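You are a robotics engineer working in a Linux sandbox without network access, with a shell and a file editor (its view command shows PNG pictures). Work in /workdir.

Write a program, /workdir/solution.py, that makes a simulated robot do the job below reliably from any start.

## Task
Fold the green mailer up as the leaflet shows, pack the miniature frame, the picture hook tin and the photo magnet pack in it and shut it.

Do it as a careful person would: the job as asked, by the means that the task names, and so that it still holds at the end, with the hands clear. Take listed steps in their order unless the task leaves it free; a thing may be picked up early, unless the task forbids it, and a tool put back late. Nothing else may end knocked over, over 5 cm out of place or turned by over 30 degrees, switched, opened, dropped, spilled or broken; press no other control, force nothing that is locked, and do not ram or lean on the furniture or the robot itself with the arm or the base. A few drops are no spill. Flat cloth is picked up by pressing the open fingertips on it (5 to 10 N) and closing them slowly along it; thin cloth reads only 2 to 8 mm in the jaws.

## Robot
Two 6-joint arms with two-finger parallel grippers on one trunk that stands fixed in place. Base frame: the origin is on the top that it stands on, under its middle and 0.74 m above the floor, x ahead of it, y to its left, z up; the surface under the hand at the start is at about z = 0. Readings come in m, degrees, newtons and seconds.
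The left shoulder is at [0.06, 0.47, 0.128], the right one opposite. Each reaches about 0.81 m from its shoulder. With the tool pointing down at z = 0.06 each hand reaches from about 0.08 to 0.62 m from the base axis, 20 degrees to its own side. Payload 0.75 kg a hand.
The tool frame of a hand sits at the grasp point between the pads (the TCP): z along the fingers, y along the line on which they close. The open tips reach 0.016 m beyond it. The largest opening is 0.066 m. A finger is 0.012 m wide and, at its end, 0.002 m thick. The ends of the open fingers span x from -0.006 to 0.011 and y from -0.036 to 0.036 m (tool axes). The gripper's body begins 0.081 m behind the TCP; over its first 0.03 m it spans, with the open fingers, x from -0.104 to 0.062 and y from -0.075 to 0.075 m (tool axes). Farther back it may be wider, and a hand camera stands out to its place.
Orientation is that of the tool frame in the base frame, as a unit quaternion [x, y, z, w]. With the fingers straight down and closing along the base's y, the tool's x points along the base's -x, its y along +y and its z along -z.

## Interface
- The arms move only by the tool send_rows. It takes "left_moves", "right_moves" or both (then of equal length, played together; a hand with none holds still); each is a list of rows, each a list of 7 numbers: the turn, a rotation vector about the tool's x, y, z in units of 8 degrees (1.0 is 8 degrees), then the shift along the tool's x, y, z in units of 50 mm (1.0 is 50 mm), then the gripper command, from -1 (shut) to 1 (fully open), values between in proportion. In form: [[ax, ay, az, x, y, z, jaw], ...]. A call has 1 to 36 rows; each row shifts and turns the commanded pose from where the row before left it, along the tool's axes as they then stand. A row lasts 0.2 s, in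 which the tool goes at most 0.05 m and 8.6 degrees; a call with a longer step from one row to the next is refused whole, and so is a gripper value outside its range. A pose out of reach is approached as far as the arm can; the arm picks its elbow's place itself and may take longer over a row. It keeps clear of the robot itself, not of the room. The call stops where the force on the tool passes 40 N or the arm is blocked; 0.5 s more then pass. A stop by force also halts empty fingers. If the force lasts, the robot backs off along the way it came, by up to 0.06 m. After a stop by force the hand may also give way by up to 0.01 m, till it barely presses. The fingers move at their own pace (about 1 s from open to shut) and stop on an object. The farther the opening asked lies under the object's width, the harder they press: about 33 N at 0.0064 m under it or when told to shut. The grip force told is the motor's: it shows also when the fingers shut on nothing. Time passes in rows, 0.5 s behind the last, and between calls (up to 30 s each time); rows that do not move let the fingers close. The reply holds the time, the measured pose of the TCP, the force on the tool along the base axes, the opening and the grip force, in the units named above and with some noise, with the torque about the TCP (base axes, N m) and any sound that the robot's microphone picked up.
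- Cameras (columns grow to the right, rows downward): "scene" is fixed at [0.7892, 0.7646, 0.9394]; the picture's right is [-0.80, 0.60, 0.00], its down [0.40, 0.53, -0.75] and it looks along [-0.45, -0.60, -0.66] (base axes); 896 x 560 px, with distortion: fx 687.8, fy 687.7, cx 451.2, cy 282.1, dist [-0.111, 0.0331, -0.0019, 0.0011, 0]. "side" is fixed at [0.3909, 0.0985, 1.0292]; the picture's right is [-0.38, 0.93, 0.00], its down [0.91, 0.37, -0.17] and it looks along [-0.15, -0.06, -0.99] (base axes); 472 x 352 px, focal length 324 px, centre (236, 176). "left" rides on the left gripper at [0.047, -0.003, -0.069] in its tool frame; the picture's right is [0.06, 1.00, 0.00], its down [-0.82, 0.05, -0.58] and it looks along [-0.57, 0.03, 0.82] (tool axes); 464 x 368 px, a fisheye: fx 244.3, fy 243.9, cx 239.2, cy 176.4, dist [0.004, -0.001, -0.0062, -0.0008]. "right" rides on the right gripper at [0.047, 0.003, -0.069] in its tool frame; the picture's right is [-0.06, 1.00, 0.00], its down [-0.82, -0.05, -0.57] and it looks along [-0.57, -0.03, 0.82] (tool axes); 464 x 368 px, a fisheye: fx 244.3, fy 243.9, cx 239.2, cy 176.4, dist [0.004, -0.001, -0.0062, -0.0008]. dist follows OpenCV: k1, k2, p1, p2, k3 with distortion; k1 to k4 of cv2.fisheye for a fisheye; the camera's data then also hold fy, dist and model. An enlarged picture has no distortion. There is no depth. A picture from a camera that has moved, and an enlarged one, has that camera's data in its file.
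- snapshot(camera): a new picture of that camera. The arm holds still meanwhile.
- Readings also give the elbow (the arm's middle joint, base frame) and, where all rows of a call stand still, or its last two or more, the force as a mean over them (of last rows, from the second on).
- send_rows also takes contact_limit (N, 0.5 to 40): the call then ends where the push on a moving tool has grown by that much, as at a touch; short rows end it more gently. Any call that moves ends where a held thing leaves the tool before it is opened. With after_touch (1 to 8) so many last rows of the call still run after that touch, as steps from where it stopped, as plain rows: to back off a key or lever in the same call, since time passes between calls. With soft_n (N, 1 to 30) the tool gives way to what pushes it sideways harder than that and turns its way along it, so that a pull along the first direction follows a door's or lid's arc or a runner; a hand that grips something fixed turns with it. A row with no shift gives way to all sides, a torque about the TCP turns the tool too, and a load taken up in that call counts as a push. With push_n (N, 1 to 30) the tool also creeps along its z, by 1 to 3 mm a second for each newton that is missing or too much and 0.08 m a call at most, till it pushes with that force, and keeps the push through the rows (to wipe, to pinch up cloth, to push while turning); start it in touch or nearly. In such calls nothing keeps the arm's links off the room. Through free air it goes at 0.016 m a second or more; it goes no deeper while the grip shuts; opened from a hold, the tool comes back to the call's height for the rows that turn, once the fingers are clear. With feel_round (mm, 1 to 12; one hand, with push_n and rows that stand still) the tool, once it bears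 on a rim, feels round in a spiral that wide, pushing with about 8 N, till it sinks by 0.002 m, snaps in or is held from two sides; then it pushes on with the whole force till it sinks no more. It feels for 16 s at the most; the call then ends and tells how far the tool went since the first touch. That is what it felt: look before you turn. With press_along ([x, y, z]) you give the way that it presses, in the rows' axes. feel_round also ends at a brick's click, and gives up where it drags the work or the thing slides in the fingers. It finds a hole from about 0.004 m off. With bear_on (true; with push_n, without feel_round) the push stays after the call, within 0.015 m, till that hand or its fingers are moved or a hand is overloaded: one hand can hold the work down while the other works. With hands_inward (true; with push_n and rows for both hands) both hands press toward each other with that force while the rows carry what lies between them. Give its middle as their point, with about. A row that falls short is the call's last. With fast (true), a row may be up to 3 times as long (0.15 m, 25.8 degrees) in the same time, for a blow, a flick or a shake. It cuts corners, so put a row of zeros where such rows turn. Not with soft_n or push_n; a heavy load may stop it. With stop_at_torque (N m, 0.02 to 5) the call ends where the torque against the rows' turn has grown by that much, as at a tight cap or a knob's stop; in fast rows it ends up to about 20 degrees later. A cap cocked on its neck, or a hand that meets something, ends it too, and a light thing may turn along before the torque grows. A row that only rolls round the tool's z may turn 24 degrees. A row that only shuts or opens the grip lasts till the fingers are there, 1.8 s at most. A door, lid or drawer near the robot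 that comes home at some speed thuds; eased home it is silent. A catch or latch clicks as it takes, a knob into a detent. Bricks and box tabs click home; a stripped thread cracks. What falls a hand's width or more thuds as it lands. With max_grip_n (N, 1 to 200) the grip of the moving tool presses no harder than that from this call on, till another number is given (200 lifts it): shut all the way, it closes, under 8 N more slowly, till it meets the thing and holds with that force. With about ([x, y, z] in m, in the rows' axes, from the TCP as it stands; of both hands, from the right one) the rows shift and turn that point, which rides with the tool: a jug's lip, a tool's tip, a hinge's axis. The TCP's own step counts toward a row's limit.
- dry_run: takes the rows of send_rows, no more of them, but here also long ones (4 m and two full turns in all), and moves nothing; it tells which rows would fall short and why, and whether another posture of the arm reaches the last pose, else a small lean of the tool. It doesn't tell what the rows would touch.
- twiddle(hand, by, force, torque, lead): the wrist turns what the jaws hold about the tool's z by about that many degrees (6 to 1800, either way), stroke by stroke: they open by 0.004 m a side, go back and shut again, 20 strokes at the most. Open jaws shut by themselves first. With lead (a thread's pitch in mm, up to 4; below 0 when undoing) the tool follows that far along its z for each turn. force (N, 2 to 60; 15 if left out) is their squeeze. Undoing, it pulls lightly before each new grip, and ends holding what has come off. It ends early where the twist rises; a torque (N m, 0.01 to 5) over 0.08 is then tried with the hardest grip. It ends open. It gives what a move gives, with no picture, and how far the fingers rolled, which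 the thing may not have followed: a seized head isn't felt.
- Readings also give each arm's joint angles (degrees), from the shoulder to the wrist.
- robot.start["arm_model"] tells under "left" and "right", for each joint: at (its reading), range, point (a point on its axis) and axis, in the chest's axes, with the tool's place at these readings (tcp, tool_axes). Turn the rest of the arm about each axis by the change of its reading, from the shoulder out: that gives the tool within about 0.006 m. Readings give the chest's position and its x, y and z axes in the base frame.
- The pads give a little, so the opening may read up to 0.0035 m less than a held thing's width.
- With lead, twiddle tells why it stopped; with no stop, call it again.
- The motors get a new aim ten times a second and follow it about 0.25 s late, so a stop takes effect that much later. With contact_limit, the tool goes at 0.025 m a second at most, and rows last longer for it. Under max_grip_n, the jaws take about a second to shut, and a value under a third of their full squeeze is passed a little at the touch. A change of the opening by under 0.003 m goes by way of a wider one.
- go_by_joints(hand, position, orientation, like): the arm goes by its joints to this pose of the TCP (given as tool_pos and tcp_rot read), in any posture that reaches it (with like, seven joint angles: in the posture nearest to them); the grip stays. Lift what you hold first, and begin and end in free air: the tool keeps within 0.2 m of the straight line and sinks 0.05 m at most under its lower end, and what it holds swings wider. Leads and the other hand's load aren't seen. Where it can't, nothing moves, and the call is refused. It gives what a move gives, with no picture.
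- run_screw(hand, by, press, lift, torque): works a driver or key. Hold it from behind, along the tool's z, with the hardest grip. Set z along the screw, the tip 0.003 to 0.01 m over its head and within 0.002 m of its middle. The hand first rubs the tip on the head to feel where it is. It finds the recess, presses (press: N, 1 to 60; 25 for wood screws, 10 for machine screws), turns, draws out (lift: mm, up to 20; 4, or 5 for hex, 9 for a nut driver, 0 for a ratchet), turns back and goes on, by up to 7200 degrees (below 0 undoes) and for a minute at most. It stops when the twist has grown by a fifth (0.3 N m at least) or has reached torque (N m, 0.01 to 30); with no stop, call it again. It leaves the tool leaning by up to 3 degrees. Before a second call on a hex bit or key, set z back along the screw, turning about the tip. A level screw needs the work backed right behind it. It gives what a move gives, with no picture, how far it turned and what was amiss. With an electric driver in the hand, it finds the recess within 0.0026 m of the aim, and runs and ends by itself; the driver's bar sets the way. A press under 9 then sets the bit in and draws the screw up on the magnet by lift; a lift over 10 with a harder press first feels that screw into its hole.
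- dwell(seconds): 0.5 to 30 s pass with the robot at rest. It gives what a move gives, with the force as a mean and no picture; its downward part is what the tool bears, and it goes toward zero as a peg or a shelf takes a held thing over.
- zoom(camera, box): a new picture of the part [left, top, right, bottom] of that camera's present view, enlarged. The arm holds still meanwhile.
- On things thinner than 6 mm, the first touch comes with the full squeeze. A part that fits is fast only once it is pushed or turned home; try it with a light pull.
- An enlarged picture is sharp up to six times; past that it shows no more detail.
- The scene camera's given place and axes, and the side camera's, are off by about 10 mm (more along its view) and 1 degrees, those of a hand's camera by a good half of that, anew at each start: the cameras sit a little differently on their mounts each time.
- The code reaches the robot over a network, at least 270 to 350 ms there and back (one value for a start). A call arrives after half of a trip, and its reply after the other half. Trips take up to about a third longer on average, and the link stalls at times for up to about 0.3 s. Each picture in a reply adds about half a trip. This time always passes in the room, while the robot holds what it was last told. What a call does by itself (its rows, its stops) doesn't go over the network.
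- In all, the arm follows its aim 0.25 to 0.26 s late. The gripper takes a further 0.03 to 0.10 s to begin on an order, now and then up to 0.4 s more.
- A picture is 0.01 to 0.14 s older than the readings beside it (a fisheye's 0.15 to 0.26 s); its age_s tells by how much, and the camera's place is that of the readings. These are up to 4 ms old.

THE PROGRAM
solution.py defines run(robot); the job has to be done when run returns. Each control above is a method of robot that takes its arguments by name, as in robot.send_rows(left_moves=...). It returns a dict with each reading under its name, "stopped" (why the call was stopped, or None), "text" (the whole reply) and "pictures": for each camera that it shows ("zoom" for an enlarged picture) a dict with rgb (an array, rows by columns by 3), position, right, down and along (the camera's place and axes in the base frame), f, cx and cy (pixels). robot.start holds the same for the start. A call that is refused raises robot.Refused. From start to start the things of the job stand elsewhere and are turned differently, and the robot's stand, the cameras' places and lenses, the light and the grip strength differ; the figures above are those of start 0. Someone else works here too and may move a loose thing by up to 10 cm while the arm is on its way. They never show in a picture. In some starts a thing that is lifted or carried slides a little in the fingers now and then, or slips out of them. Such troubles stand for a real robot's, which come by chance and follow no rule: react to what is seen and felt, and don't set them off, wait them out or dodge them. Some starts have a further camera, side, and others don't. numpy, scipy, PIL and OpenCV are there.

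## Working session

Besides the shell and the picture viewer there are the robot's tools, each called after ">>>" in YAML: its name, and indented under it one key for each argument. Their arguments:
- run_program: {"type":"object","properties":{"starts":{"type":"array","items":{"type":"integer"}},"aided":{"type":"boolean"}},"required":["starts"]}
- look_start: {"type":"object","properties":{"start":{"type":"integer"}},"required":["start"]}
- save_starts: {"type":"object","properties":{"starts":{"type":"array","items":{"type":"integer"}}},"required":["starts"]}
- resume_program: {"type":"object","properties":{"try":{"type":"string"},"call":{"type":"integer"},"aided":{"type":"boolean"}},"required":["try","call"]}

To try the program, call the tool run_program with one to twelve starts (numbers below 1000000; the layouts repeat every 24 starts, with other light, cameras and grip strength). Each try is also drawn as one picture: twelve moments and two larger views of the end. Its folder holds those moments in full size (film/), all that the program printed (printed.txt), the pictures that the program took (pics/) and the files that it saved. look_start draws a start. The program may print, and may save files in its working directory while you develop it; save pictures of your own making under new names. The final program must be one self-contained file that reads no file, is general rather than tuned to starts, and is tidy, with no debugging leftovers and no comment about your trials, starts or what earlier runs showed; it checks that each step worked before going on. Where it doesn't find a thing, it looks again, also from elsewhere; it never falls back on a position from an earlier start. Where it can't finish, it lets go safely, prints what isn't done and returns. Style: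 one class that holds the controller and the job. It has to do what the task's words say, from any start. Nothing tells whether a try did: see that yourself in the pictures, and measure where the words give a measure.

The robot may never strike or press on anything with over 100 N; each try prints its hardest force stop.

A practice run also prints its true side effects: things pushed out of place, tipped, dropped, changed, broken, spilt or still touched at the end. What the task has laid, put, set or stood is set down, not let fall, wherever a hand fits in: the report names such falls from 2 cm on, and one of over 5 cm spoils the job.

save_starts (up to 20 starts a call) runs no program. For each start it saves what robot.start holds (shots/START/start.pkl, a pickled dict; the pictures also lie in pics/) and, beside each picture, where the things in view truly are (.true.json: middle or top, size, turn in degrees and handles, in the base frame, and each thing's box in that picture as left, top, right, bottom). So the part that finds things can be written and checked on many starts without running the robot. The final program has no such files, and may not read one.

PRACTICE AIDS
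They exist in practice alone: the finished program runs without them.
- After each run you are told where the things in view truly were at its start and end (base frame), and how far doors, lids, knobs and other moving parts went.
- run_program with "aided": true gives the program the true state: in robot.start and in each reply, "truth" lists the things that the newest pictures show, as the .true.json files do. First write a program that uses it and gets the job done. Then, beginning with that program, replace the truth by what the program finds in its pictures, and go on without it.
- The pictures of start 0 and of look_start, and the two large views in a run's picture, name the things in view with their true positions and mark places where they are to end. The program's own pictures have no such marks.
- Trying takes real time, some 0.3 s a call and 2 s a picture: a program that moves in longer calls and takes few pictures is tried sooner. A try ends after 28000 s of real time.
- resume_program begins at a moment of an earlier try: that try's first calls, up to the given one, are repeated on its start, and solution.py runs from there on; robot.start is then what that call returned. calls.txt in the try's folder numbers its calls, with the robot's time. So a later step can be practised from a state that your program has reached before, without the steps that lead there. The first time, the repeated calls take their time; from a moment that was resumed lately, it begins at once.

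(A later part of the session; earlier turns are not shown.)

```bash
cd /workdir; ls; ls dev dev/src; wc -l dev/src/*
```

```text
dev
pics
runs
shots
solution.py
start0
dev:
chk.py
devrun.py
draw.py
e1.py
e10.py
e11.py
e12.py
e13.py
e14.py
e15.py
e16.py
e2.py
e3.py
e4.py
e5.py
e6.py
e7.py
e8.py
e9.py
fric.py
fric2.py
job.py
job0.py
job1.py
job2.py
kin.py
last.sh
lib.py
lib0.py
mk.py
mk2.py
mock.py
mock2.py
plan.py
pnp.pkl
pnp.py
src
stiff.py
top.py
tour.py
vis.py

dev/src:
a_head.py
b_see.py
c_move.py
d_job.py
e_run.py
  300 dev/src/a_head.py
  338 dev/src/b_see.py
  195 dev/src/c_move.py
  593 dev/src/d_job.py
    6 dev/src/e_run.py
 1432 total
```

```bash
cd /workdir; cat dev/src/a_head.py dev/src/b_see.py
```

```text
"""Folds the green mailer up, packs three things in it and shuts it.

Lengths are in mm, angles in degrees, forces in N. The mailer's own frame lies under the middle of its base, with
X toward the front wall, Y toward the left arm and Z up. A jointed model of the card is fitted to the pictures:
it gives the mailer's place and the angle of each crease, and the flat blank serves to calibrate arms and cameras.
"""
from collections import namedtuple

import cv2
import numpy as np
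from scipy.spatial.transform import Rotation

Pose = namedtuple('Pose', 'tip axes jaw force', defaults=(0, np.zeros(3)))
Camera = namedtuple('Camera', 'place axes twists')
Fit = namedtuple('Fit', 'state spread hits misses')

HANDS = ('left', 'right')
SIDE = {'left': 1, 'right': -1}
HAND_AT = {1: 'left', -1: 'right'}
SUFFIX = {1: '+', -1: '-'}
UP = np.array([0., 0., 1.])

UPPER_ARM, FOREARM, HAND_LENGTH, TIP = 305.9, 300., 215., 15.
JOINT_LOW = np.array([-175, -104, 2, -175, -105, -175])
JOINT_HIGH = np.array([175, 70, 178, 175, 126, 175])
JOINT_STIFFNESS = np.array([43, 265, 227, 10, 37, 10.4]) * 1000     # N mm per radian
OPEN = 66

# Length, width and colour of the things to pack, in their order.
THINGS = {'miniature frame': (72, 54, 'white'), 'picture hook tin': (52, 52, 'red'),
          'photo magnet pack': (74, 50, 'blue')}
THING_HEIGHT = 16
THING_TOP = 21


def unit(vector):
    vector = np.asarray(vector, float)
    return vector / (np.linalg.norm(vector, axis=-1, keepdims=True) + 1e-9)


def sin(angle):
    return np.sin(np.radians(angle))


def cos(angle):
    return np.cos(np.radians(angle))


def bearing(vector):
    return np.degrees(np.arctan2(vector[1], vector[0]))


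def wrap(angle, period=360):
    return (angle + period / 2) % period - period / 2


def rx(angle):
    return np.array([[1, 0, 0], [0, cos(angle), -sin(angle)], [0, sin(angle), cos(angle)]])


def ry(angle):
    return np.array([[cos(angle), 0, sin(angle)], [0, 1, 0], [-sin(angle), 0, cos(angle)]])


def rz(angle):
    return np.array([[cos(angle), -sin(angle), 0], [sin(angle), cos(angle), 0], [0, 0, 1]])


def rotation(vector):
    return Rotation.from_rotvec(vector, degrees=True).as_matrix()


def turn_between(start, end):
    return Rotation.from_matrix(start.T @ end).as_rotvec(degrees=True)


def tool(tilt, toward, roll=0):
    """Tool axes with the wrist leaning toward an azimuth; at roll 0 the jaws close in the plane of the lean."""
    return rz(toward) @ ry(tilt) @ np.array([[0, 1, 0], [1, 0, 0], [0, 0, -1.]]) @ rz(roll)


def arc(outward, radius, angle):
    """The point of a flap at a radius from its hinge, when it is lifted by an angle."""
    return radius * (cos(angle) * np.asarray(outward, float) + sin(angle) * UP)


def sweep(make, table, step=10):
    """Poses made from the rows of a table, filled in so that its first column changes by a step at most."""
    table = np.array(table, float)
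    poses = [make(*table[0])]
    for start, end in zip(table, table[1:]):
        count = max(1, int(np.ceil(abs(end[0] - start[0]) / step)))
        poses += [make(*row) for row in np.linspace(start, end, count + 1)[1:]]
    return poses


def block(*ranges):
    return np.array(np.meshgrid(*ranges), float).reshape(3, -1).T


# The rail, the motor and the bracket of a hand, from its fingertips.
HAND_BODY = (block((-30, 30), (-78, 78), (-114, -65)), block((-35, 35), (-35, 35), (-215, -110)),
             block((-120, -30), (-27, 27), (-158, -110)))


def forward(hand, joints):
    """Fingertip point, tool axes, and a point and the axis of each joint."""
    side = SIDE[hand]
    shoulder = np.array([60, 470 * side, 128.])
    swung = rz(-side * joints[0])
    elbow = shoulder + UPPER_ARM * swung @ ry(joints[1] + 11.3)[:, 2]
    forearm = swung @ ry(joints[1] + joints[2])
    wrist = elbow + FOREARM * forearm[:, 2]
    rolled = forearm @ rz(-side * joints[3])
    axes = rolled @ ry(joints[4]) @ rz(-side * joints[5])
    points = np.array([shoulder, shoulder, elbow, wrist, wrist, wrist])
    lines = np.array([-side * UP, swung[:, 1], swung[:, 1], -side * forearm[:, 2], rolled[:, 1], -side * axes[:, 2]])
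    return wrist + HAND_LENGTH * axes[:, 2], axes, points, lines


def flip_wrist(joints):
    return wrap(joints * [1, 1, 1, 1, -1, 1] + [0, 0, 0, 180, 0, 180])


def inverse(hand, tip, axes, near=None):
    """Joint angles for a fingertip pose, on the wrist branch nearest to some given ones."""
    side = SIDE[hand]
    wrist = tip - HAND_LENGTH * axes[:, 2] - [60, 470 * side, 128]
    out, span = np.hypot(*wrist[:2]), np.linalg.norm(wrist)
    if span > UPPER_ARM + FOREARM:
        raise RuntimeError(f'the {hand} hand cannot reach that far')
    bend = np.degrees(np.arccos((UPPER_ARM ** 2 + span ** 2 - FOREARM ** 2) / (2 * UPPER_ARM * span)))
    upper = bearing([wrist[2], out]) - bend
    fore = bearing([wrist[2] - UPPER_ARM * cos(upper), out - UPPER_ARM * sin(upper)])
    rest = (rz(bearing(wrist)) @ ry(fore)).T @ axes
    joints = np.array([-side * bearing(wrist), upper - 11.3, fore - upper + 11.3, -side * bearing(rest[:, 2]),
                       np.degrees(np.arccos(np.clip(rest[2, 2], -1, 1))), -side * bearing([-rest[2, 0], rest[2, 1]])])
    if near is None:
        return joints
    return min((near + wrap(choice - near) for choice in (joints, flip_wrist(joints))),
               key=lambda choice: abs(choice - near).sum())


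def lag(joints, way):
    """How far the soft joints rest from their aim, by weight and by friction against the way they last moved."""
    load = 6.3 * sin(joints[1] + 11.3) + 3.8 * sin(joints[1] + joints[2])
    friction = np.array([0.12, 0.247 + 0.079 * load, 0.47, 0.29, 0.22, 0.22])
    return np.array([0.07, 0.153 * load - 0.265, 0.08, -0.88, 0.11, 0.34]) - way * friction


def draw_blank():
    """Each panel of the flat blank: its parent, a point of its crease, the way it extends, and its outline."""
    def both(half):
        return half + [(x, -y) for x, y in half[::-1]]

    panels = {
        'base': (None, (0, 0), (1, 0), both([(-56.5, 93.2), (56.5, 93.2)])),
        'front': ('base', (56.5, 0), (1, 0), both([(56.5, 91.6), (127.5, 91.6), (127.5, 11), (121, 9), (116.5, 1)])),
        'back': ('base', (-56.5, 0), (-1, 0), both([(-56.5, 91.6), (-127.3, 91.6)])),
        'lid': ('back', (-127.3, 0), (-1, 0), both([(-127.3, 83), (-236, 83)])),
        'tuck': ('lid', (-236, 0), (-1, 0),
                 both([(-236, 78), (-280, 78), (-287.5, 76.5), (-294, 72), (-298.5, 65.5), (-300, 58)]))}
    ear = [(59, 90), (59, 140), (63, 143.8), (109, 143.8), (123, 119), (125, 90)]
    wing = [(-229, 82), (-206.3, 145.5), (-175, 145.5), (-155.6, 129), (-143, 116), (-136, 105.5), (-130.5, 92),
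            (-129.5, 82)]
    inner = [(54, 171.2), (51, 242.5), (41, 242.5), (40, 245.5), (19, 245.5), (18, 242.5)]
    for side, sign in SUFFIX.items():
        for name, parent, crease, outline in (
                ('front ear', 'front', 90, ear),
                ('back ear', 'back', 90, [(-x, y) for x, y in ear]),
                ('wing', 'lid', 82, wing),
                ('outer', 'base', 93.2, [(-57.5, 93.2), (-57.5, 164.3), (57.5, 164.3), (57.5, 93.2)]),
                ('top', 'outer' + sign, 164.3, [(-56, 164.3), (-54, 171.2), (54, 171.2), (56, 164.3)]),
                ('inner', 'top' + sign, 171.2, inner + [(-x, y) for x, y in inner[::-1]])):
            panels[name + sign] = (parent, (0, side * crease), (0, side), [(x, side * y) for x, y in outline])
    return panels


BLANK = draw_blank()
PANELS = list(BLANK)
OUTLINES = [np.array(BLANK[name][3], float) for name in PANELS]
PARENTS = [PANELS.index(BLANK[name][0] or 'base') for name in PANELS]
CREASE_POINTS = np.array([(*BLANK[name][1], 1.5) for name in PANELS])
CREASE_AXES = np.cross([(*BLANK[name][2], 0) for name in PANELS], UP)
SLOTS = [np.array([(-12, -2.5), (12, -2.5), (12, 2.5), (-12, 2.5)]) + (x, y)
         for x in (-29.5, 29.5) for y in (-87.7, 87.7)]

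# The estimated state: the mailer's x, y and yaw, its creases, then the errors of each arm and camera.
CREASE = {name: 2 + index for index, name in enumerate(PANELS) if index}
CREASES = slice(3, 19)
ERRORS = {'left': slice(19, 31), 'right': slice(31, 43), 'scene': slice(43, 49)}
ERROR_SPREAD = np.array(([2.] * 6 + [6.] * 3 + [0.5] * 3) * 2 + [12.] * 3 + [1.] * 3)
STATE_SIZE = 49


def paint_blank():
    """The panels' numbers on a half-millimetre grid round the blank, with -1 where there is no card."""
    grid = np.zeros((1280, 1280), np.uint8)
    for number, outline in [*enumerate(OUTLINES, 1), *((0, slot) for slot in SLOTS)]:
        cv2.fillPoly(grid, [np.int32((outline + 319.75) * 32)], number, shift=4)
    return grid.astype(int) - 1


PANEL_GRID = paint_blank()


def panel_at(points):
    cells = np.clip((points[..., :2] + 320) * 2, 0, 1279).astype(int)
    return PANEL_GRID[cells[..., 1], cells[..., 0]]


def sample_edges():
    """Points along all edges of the panels, with their panels and the ways out of the card."""
    rows = []
    for panel, outline, turn in [*((i, o, 1) for i, o in enumerate(OUTLINES)), *((0, slot, -1) for slot in SLOTS)]:
        turn *= np.sign(cv2.contourArea(np.float32(outline), True))
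        for start, end in zip(outline, np.roll(outline, -1, 0)):
            length, along = np.linalg.norm(end - start), unit(end - start)
            count = int((length + 0.5) / 5)
            rows += [(panel, *(start + along * length * (i + 0.5) / count), 1.5, turn * along[1], -turn * along[0], 0)
                     for i in range(count)]
    rows = np.array(rows)
    return rows[:, 0].astype(int), rows[:, 1:4], rows[:, 4:]


def carried_by():
    """For each panel, which creases move it."""
    moved = np.eye(len(PANELS))
    for panel in range(1, len(PANELS)):
        moved[panel] += moved[PARENTS[panel]]
    return moved[:, 1:]


EDGE_PANELS, EDGE_POINTS, EDGE_OUTWARD = sample_edges()
EDGE_IS_CUT = panel_at(EDGE_POINTS + EDGE_OUTWARD) < 0
CARRIED_BY = carried_by()


def fold(state):
    """Axes and origins that take each panel from the flat blank to its place."""
    turns = rotation(CREASE_AXES * np.r_[0, state[CREASES]][:, None])
    axes, origins = [rz(state[2])], [np.array([*state[:2], 0])]
    for parent, point, turn in zip(PARENTS[1:], CREASE_POINTS[1:], turns[1:]):
        origins.append(origins[parent] + axes[parent] @ (point - turn @ point))
        axes.append(axes[parent] @ turn)
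    return np.array(axes), np.array(origins)


def folded(angles):
    """The same in the mailer's own frame, for given angles of creases, by the panels' names."""
    state = np.zeros(STATE_SIZE)
    state[[CREASE[name] for name in angles]] = list(angles.values())
    return dict(zip(PANELS, zip(*fold(state))))


def apply(axes, vectors):
    return np.einsum('nij,nj->ni', axes, vectors)


def turning(points, axes):
    """Twists (velocity of the origin, spin) for one degree about each of some lines."""
    return np.radians(np.c_[np.cross(points, axes), axes])


def shifting(axes):
    return np.c_[axes, np.zeros_like(axes)]


def card_distance(panels, eye, points):
    """How far the sight from an eye toward each point goes till it meets card."""
    axes, origins = panels
    start = np.einsum('pji,pj->pi', axes, eye - origins)[:, None]
    sight = unit(points - eye) @ axes
    distance = (1.5 - start[..., 2]) / (sight[..., 2] + 1e-9)
    met = panel_at(start + sight * distance[..., None]) == np.arange(len(PANELS))[:, None]
    return np.where(met & (distance > 0), distance, np.inf).min(0)


def ramp(value, low, high):
    return np.clip((value - low) / (high - low), 0, 1)


def colours(rgb):
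    """How much each pixel looks like each of the colours that matter; the robot is none of them."""
    red, green, blue = cv2.split(cv2.GaussianBlur(np.float32(rgb), (0, 0), 0.7))
    warmth, greenness = (red - blue) / (red + blue + 40), (green - red) / (green + red + 20)
    return {'card': ramp(greenness, 0.05, 0.13) * ramp(green - blue, -6, 2),
            'wood': np.maximum(ramp(warmth, 0.04, 0.09), ramp(red, 140, 170)) * ramp(-greenness, -0.04, -0.01),
            'red': ramp(-greenness, 0.2, 0.3),
            'blue': ramp(-warmth, 0.1, 0.2) * ramp(blue - green, 0, 10),
            'white': ramp(-abs(warmth), -0.14, -0.08) * ramp(red, 70, 100),
            'tint': green - red,
            'light': np.log(red + green + 20)}


def sample(image, pixels):
    """An image's values at an array of pixel positions, zero outside it."""
    return cv2.remap(image, np.float32(np.clip(pixels - 0.5, -9, 9999)), None, cv2.INTER_LINEAR)


class MailerPacker:
    """The controller of the two arms, the sight, and the job."""

    def __init__(self, robot):
        self.robot = robot
        self.reading = robot.start
        self.state = np.zeros(STATE_SIZE)
        self.spread = np.zeros(STATE_SIZE)
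        self.scene = robot.start['pictures']['scene']
        self.mounts = {}
        self.table_edge = None
        self.holder = None
        self.goal, self.sent, self.aimed, self.way = {}, {}, {}, {}
        for hand in HANDS:
            tip, axes = self.read(hand)
            picture = robot.start['pictures'][hand]
            place, sight = self.placed(picture)
            self.mounts[hand] = (axes.T @ (place - tip), axes.T @ sight)
            self.goal[hand] = Pose(tip, axes, OPEN)
            self.anchor(hand)

    # Pictures

    @staticmethod
    def placed(picture):
        return 1000 * np.array(picture['position']), np.array([picture[k] for k in ('right', 'down', 'along')]).T

    def view_of(self, name, picture):
        """A picture without distortion, sorted into colours, with what places its camera."""
        rgb, focal, centre = picture['rgb'], picture['f'], np.array([picture['cx'], picture['cy']])
        if picture.get('model'):
            lens = np.array([[focal, 0, centre[0] - 0.5], [0, picture['fy'], centre[1] - 0.5], [0, 0, 1]])
            fisheye = picture['model'] == 'fisheye'
            size = (660, 480) if fisheye else rgb.shape[1::-1]
            centre = np.array(size) / 2
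            plain = np.array([[focal, 0, centre[0] - 0.5], [0, focal, centre[1] - 0.5], [0, 0, 1]])
            make_maps = (cv2.fisheye if fisheye else cv2).initUndistortRectifyMap
            maps = make_maps(lens, np.array(picture['dist']), np.eye(3), plain, size, cv2.CV_32FC1)
            rgb = cv2.remap(rgb, *maps, cv2.INTER_CUBIC)
        view = {'name': name, 'focal': focal, 'centre': centre, 'size': np.array(rgb.shape[1::-1]), **colours(rgb)}
        view['rgb'] = rgb  #DEV
        if name in HANDS:
            view['joints'] = self.read_joints(name)
        self.mask_robot(view)
        return view

    def mask_robot(self, view):
        """The robot mirrors the table's colour here and there, so nothing counts as wood where it stands."""
        camera = self.camera(view, self.state)
        parts = [block((-50, 50), (-50, 50), (0, 80))]
        for hand in HANDS:
            tip, axes, points, _ = forward(hand, self.joints(hand))
< truncated lines 353-387 >
...es = self.placed(self.scene)
        place = tip + carrier @ (place + errors[-6:-3]) + slack[:3]
        axes = rotation(slack[3:]) @ carrier @ rotation(errors[-3:]) @ axes
        for ways in (carrier.T, np.eye(3)):
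            twists += [shifting(ways), turning(place, ways)]
        return Camera(place, axes, np.vstack(twists))

    @staticmethod
    def project(view, camera, points):
        """Pixels and depths of points."""
        offsets = (points - camera.place) @ camera.axes
        depths = np.maximum(offsets[..., 2], 1)
        return view['focal'] * offsets[..., :2] / depths[..., None] + view['centre'], depths

    def overhead(self, view, camera, image, middle, half, cell, height=0):
        """An image of a view laid onto a level square: rows run along y, columns along x."""
        steps = np.arange(-half, half + cell / 2, cell)
        x, y = np.meshgrid(middle[0] + steps, middle[1] + steps)
        return sample(image, self.project(view, camera, np.dstack([x, y, np.full_like(x, height)]))[0])

    # The model of the card

    def visible_edges(self, view, camera, state):
        """The edge points where the view should show green card end: their panels, and places in the blank."""
        panels = fold(state)
        axes, origins = panels[0][EDGE_PANELS], panels[1][EDGE_PANELS]
        sight = unit(np.einsum('nji,nj->ni', axes, camera.place - origins) - EDGE_POINTS)
        flat = EDGE_POINTS + 1.5 * np.sign(sight[:, 2:]) * UP
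        points, outward = apply(axes, flat) + origins, apply(axes, EDGE_OUTWARD)
        pixels, depths = self.project(view, camera, points)
        keep = np.flatnonzero((abs(pixels - view['size'] / 2) < view['size'] / 2 - 4).all(1) & (depths > 30)
                              & (abs(sight[:, 2]) > 0.15))
        points, outward, pixels, scale = points[keep], outward[keep], pixels[keep], view['focal'] / depths[keep]
        along = self.project(view, camera, points + np.cross(axes[keep, :, 2], outward))[0] - pixels
        normals = unit(along[:, ::-1] * [1, -1])
        across = ((self.project(view, camera, points + outward)[0] - pixels) * normals).sum(1)[:, None]
        inside, outside = points - 2 * outward, points + outward * np.maximum(3, 3 / (abs(across) + 0.01))
        hidden = card_distance(panels, camera.place, inside) < np.linalg.norm(inside - camera.place, axis=1) - 4
        clear = np.isinf(card_distance(panels, camera.place, outside))
        cut_shows = EDGE_IS_CUT[keep] & (3 * scale * (sight * EDGE_OUTWARD)[keep].sum(1) > 1.5)
        spaced = keep % np.ceil(0.6 / (np.linalg.norm(along, axis=1) + 0.01)) == 0
        edges = {'panels': EDGE_PANELS[keep], 'flat': flat[keep], 'pixels': pixels, 'scale': scale, 'clear': clear,
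                 'normals': normals * np.sign(across)}
        return {key: value[spaced & ~hidden & (clear | cut_shows)] for key, value in edges.items()}

    def match_edges(self, view, camera, state, reach):
        """Pair each visible edge point with the nearest place across it where green gives way to wood or cut card."""
        edges = self.visible_edges(view, camera, state)
        if not len(edges['flat']):
            return None
        limit = np.clip(reach * edges['scale'], 3, 45)[:, None]
        steps = np.arange(-int(limit.max()) - 4, int(limit.max()) + 5)
        lines = edges['pixels'][:, None] + steps[:, None] * edges['normals'][:, None]
        card, wood, tint = (sample(view[name], lines) for name in ('card', 'wood', 'tint'))
        ends = card[:, :-6] * card[:, 1:-5] * np.max([wood[:, 4:-2], wood[:, 5:-1], wood[:, 6:]], axis=0) > 0.4
        nearness = ends * (limit + 1 - abs(steps[3:-3]))
        halfway = steps[1:] - 0.5
        drop = np.maximum(-np.diff(tint), 0) ** 2 * (abs(halfway - steps[3:-3][nearness.argmax(1), None]) < 3.5)
        offsets = (drop * halfway).sum(1) / (drop.sum(1) + 1e-6)
        found = nearness.max(1) > 0
        middle, gap = len(steps) // 2, 4
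        wrong = (wood[:, middle - gap] > 0.5) | (edges['clear'] & (card[:, middle:middle + gap + 1].min(1) > 0.5))
        edges['pixels'] = edges['pixels'] + offsets[:, None] * edges['normals']
        close = found & (abs(offsets) < 1 + edges['scale'])
        return {key: value[found] for key, value in edges.items()} | {'hits': close.sum(), 'misses': wrong.sum()}

    def linearise(self, view, camera, state, match, reach):
        """Weighted misfits of a view's matched edges, and how they change with the mailer and with the camera."""
        axes, origins = fold(state)
        points = apply(axes[match['panels']], match['flat']) + origins[match['panels']]
        pixels, depths = self.project(view, camera, points)
        normals = match['normals']
        misfits = ((pixels - match['pixels']) * normals).sum(1)
        slopes = np.c_[view['focal'] * normals, -((pixels - view['centre']) * normals).sum(1)] / depths[:, None]
        slopes = slopes @ camera.axes.T
        wrenches = np.c_[slopes, np.cross(points, slopes)]
        whole = np.vstack([shifting(np.eye(3)[:2]), turning(origins[:1], UP[None])])
        creases = turning(apply(axes, CREASE_POINTS) + origins, apply(axes, CREASE_AXES))[1:]
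        change = np.c_[wrenches @ whole.T, wrenches @ creases.T * CARRIED_BY[match['panels']],
                       -wrenches @ camera.twists.T]
        noise = np.hypot(0.5, 0.4 * match['scale'])
        weights = 0.5 / noise / np.hypot(1, misfits / np.maximum(1.2 * noise, 0.3 * reach * match['scale']))
        return misfits * weights, change * weights[:, None]

    def fit(self, views, start, prior, spread, reaches=(16, 10, 6, 3, 2), fixed=0):
        """Fit the state, followed by six numbers of slack for each view, to the views' edges.

        The first `fixed` views keep the matches that they have.
        """
        state = start.copy()
        slack_spreads = [[0.8] * 3 + [0.25] * 3 if view['name'] in HANDS else [0.2] * 3 + [0.01] * 3 for view in views]
        stiffness = (np.concatenate([spread, *slack_spreads]) + 1e-4) ** -2
        prior = np.r_[prior[:STATE_SIZE], np.zeros(6 * len(views))]
        for reach in reaches:
            for rematch in (True, False):
                normal, pull = np.diag(stiffness), stiffness * (prior - state)
                for index, view in enumerate(views):
                    slack = STATE_SIZE + 6 * index + np.arange(6)
                    camera = self.camera(view, state, state[slack])
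                    if rematch and index >= fixed:
                        view['match'] = self.match_edges(view, camera, state, reach)
                    if view['match']:
                        misfits, change = self.linearise(view, camera, state, view['match'], reach)
                        columns = np.r_[:CREASES.stop, ERRORS[view['name']], slack]
                        normal[np.ix_(columns, columns)] += change.T @ change
                        pull[columns] -= change.T @ misfits
                state += np.linalg.solve(normal, pull)
        matches = [view['match'] for view in views[fixed:] if view['match']]
        return Fit(state, np.sqrt(np.diag(np.linalg.inv(normal))), sum(match['hits'] for match in matches),
                   sum(match['misses'] for match in matches))

    def search(self, view, state, distance, turns):
        """The x, y and yaw, within a distance and some turns of the state's, where the card best covers the green."""
        camera, cell, half = self.camera(view, state), 4, 340
        evidence = self.overhead(view, camera, view['card'] - view['wood'], state, half + distance, cell)
        steps = np.arange(-distance, distance + 1, cell)
        far = np.hypot(*np.meshgrid(steps, steps))
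        best = (-np.inf, None)
        for turn in turns:
            trial = state.copy()
            trial[2] += turn
            shadow = np.zeros((2 * half // cell + 1,) * 2, np.float32)
            for outline, axes, origin in zip(OUTLINES, *fold(trial)):
                sights = np.c_[outline, np.full(len(outline), 1.5)] @ axes.T + origin - camera.place
                points = camera.place[:2] + sights[:, :2] * camera.place[2] / -sights[:, 2:] - state[:2]
                cv2.fillPoly(shadow, [np.int32((points + half) / cell * 16)], 1, shift=4)
            scores = cv2.matchTemplate(evidence, shadow, cv2.TM_CCORR) - 0.3 * far - 0.3 * abs(turn)
            _, score, _, (column, row) = cv2.minMaxLoc(scores)
            if score > best[0]:
                best = (score, trial[:3] + [steps[column], steps[row], 0])
        return best[1]

    @staticmethod
    def merit(fit):
        return fit.hits - fit.misses

    @staticmethod
    def sound(fit):
        return fit.hits >= 30 and fit.misses < 0.25 * fit.hits

    def track(self, views, guesses):
        """The best fit of the mailer to some views, tried from each of the guessed angles of its creases."""
        spread = np.zeros(STATE_SIZE)
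        spread[:3] = 15, 15, 5
        spread[CREASES] = 3 * (abs(self.state[CREASES]) > 0.01)
        start = np.r_[self.state, np.zeros(6 * len(views))]
        for name, angles in guesses.items():
            start[CREASE[name]], spread[CREASE[name]] = angles[0], 12

        def from_changed(state, index, value):
            state = state.copy()
            state[index] = value
            return self.fit(views, state, state, spread)

        best = self.fit(views, start, start, spread)
        if views[0]['name'] == 'scene' and (best.misses > 0.1 * best.hits or not self.sound(best)):
            place = self.search(views[0], start, 140, np.arange(-30, 31, 5))
            best = max(best, from_changed(start, slice(3), place), key=self.merit)
        for name, angles in guesses.items():
            others = [angle for angle in angles[1:] if abs(angle - best.state[CREASE[name]]) > 6]
            best = max([best] + [from_changed(best.state, CREASE[name], angle) for angle in others], key=self.merit)
        return best

    def look(self, guesses=None, cameras=('scene', *HANDS)):
        """Find the mailer's place and creases anew; `guesses` lists likely angles of the creases that have moved."""
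        views = []
        if 'scene' in cameras:
            spread_out = self.angle('back') < 45
            views.append(self.scene_view(self.to_base((-70, 0, 0) if spread_out else (0, 0, 60)), 330))
        for hand in HANDS:
            view = {'name': hand, 'joints': self.read_joints(hand), 'focal': 240, 'centre': np.array([320, 220]),
                    'size': np.array([640, 440])}
            if hand in cameras and len(self.visible_edges(view, self.camera(view, self.state), self.state)['flat']) > 25:
                views.append(self.hand_view(hand))
        best = self.track(views, guesses or {}) if views else None
        if best is None or not self.sound(best):
            if 'scene' in cameras:
                raise RuntimeError('the mailer was lost from sight')
            return self.look(guesses)
        self.state[:CREASES.stop], self.spread = best.state[:CREASES.stop], best.spread[:STATE_SIZE]

    def angle(self, crease):
        return self.state[CREASE[crease]]

    def expect(self, angles):
        self.state[[CREASE[name] for name in angles]] = list(angles.values())

    # Calibration, the table and the things

    def calibrate(self, views, state, fixed, reaches=(30, 20, 12, 7, 4, 2)):
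        """Fit the flat blank's place and the errors of the arms and cameras to all views of it."""
        spread = np.r_[50, 50, 10, np.zeros(len(CREASE)), ERROR_SPREAD]
        prior = np.r_[state[:3], np.zeros(STATE_SIZE - 3)]
        return self.fit(views, state, prior, spread, reaches, fixed)

    def add_view(self, views, state, view):
        """Take one more view of the flat blank into the calibration, if it fits; returns the new state."""
        start = np.r_[state, np.zeros(6)]
        best = self.calibrate(views + [view], start, len(views))
        if best.misses > 0.05 * best.hits or not self.sound(best):
            match = view['match']
            seen = self.search(view, start, 120, np.arange(-12, 13, 3))
            place, turn = self.camera(view, start).place, start[2] - seen[2]
            start[-6:] = *(rz(turn) @ (place - [*seen[:2], 0]) + [*start[:2], 0] - place), 0, 0, turn
            other = self.calibrate(views + [view], start, len(views))
            best, view['match'] = (other, view['match']) if self.merit(other) > self.merit(best) else (best, match)
        if not self.sound(best):
            return state
        views.append(view)
        return best.state

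    def find_table_edge(self, views):
        """The x of the table's front edge: the step from light to dark that lies in the same place in all views."""
        steps, total = np.arange(-400, 401, 2), 0
        for view in views:
            camera = self.camera(view, self.state)
            light, wood = (self.overhead(view, camera, view[name], (400, 0), 400, 2) for name in ('light', 'wood'))
            usable = (wood[:, :-4] > 0.9) & (light[:, 4:] > 3.5)
            drop = np.clip(light[:, :-4] - light[:, 4:], -0.25, 0.25) * usable
            total = total + drop.sum(0)
        places = 400 + steps[2:-2]
        return float(places[np.argmax(total * (abs(places - 400) < 130))])

    def find_thing(self, view, name, middle, distance, cell):
        """The place and yaw of a thing near a point, by its colour and size, or None."""
        length, width, colour = THINGS[name]
        camera, half = self.camera(view, self.state), 60
        foreign = sum(view[other] for other in ('red', 'blue', 'card') if other != colour)
        own, foreign = (self.overhead(view, camera, image, middle, half + distance, cell, THING_TOP)
                        for image in (view[colour], foreign))
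        corners = np.array([(1, 1), (1, -1), (-1, -1), (-1, 1)])
        if length == width:
            corners = np.c_[cos(np.arange(0, 360, 15)), sin(np.arange(0, 360, 15))]
        foot = (camera.place[:2] - middle[:2]) * THING_HEIGHT / camera.place[2]

        def shape(yaw, grown, with_sides=True):
            top = corners * [length / 2 + grown, width / 2 + grown] @ rz(yaw)[:2, :2].T
            points = np.vstack([top, top + foot * with_sides])
            mask = np.zeros((int(2 * half / cell) + 1,) * 2, np.float32)
            return cv2.fillConvexPoly(mask, cv2.convexHull(np.int32((points + half) / cell * 16)), 1, shift=4)

        best = (0.4, None)
        for yaw in np.arange(0, 180, 2 * cell) if length > width else [0]:
            body = shape(yaw, -cell / 2)
            rim, around = body - shape(yaw, -6, False), shape(yaw, 8) - body
            scores = (cv2.matchTemplate(own, rim / rim.sum() - around / around.sum(), cv2.TM_CCORR)
                      - cv2.matchTemplate(foreign, body / body.sum(), cv2.TM_CCORR))
            _, score, _, spot = cv2.minMaxLoc(scores)
            if score > best[0]:
                best = (score, np.r_[middle[:2] + np.array(spot) * cell - distance, yaw])
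        return best[1]
```

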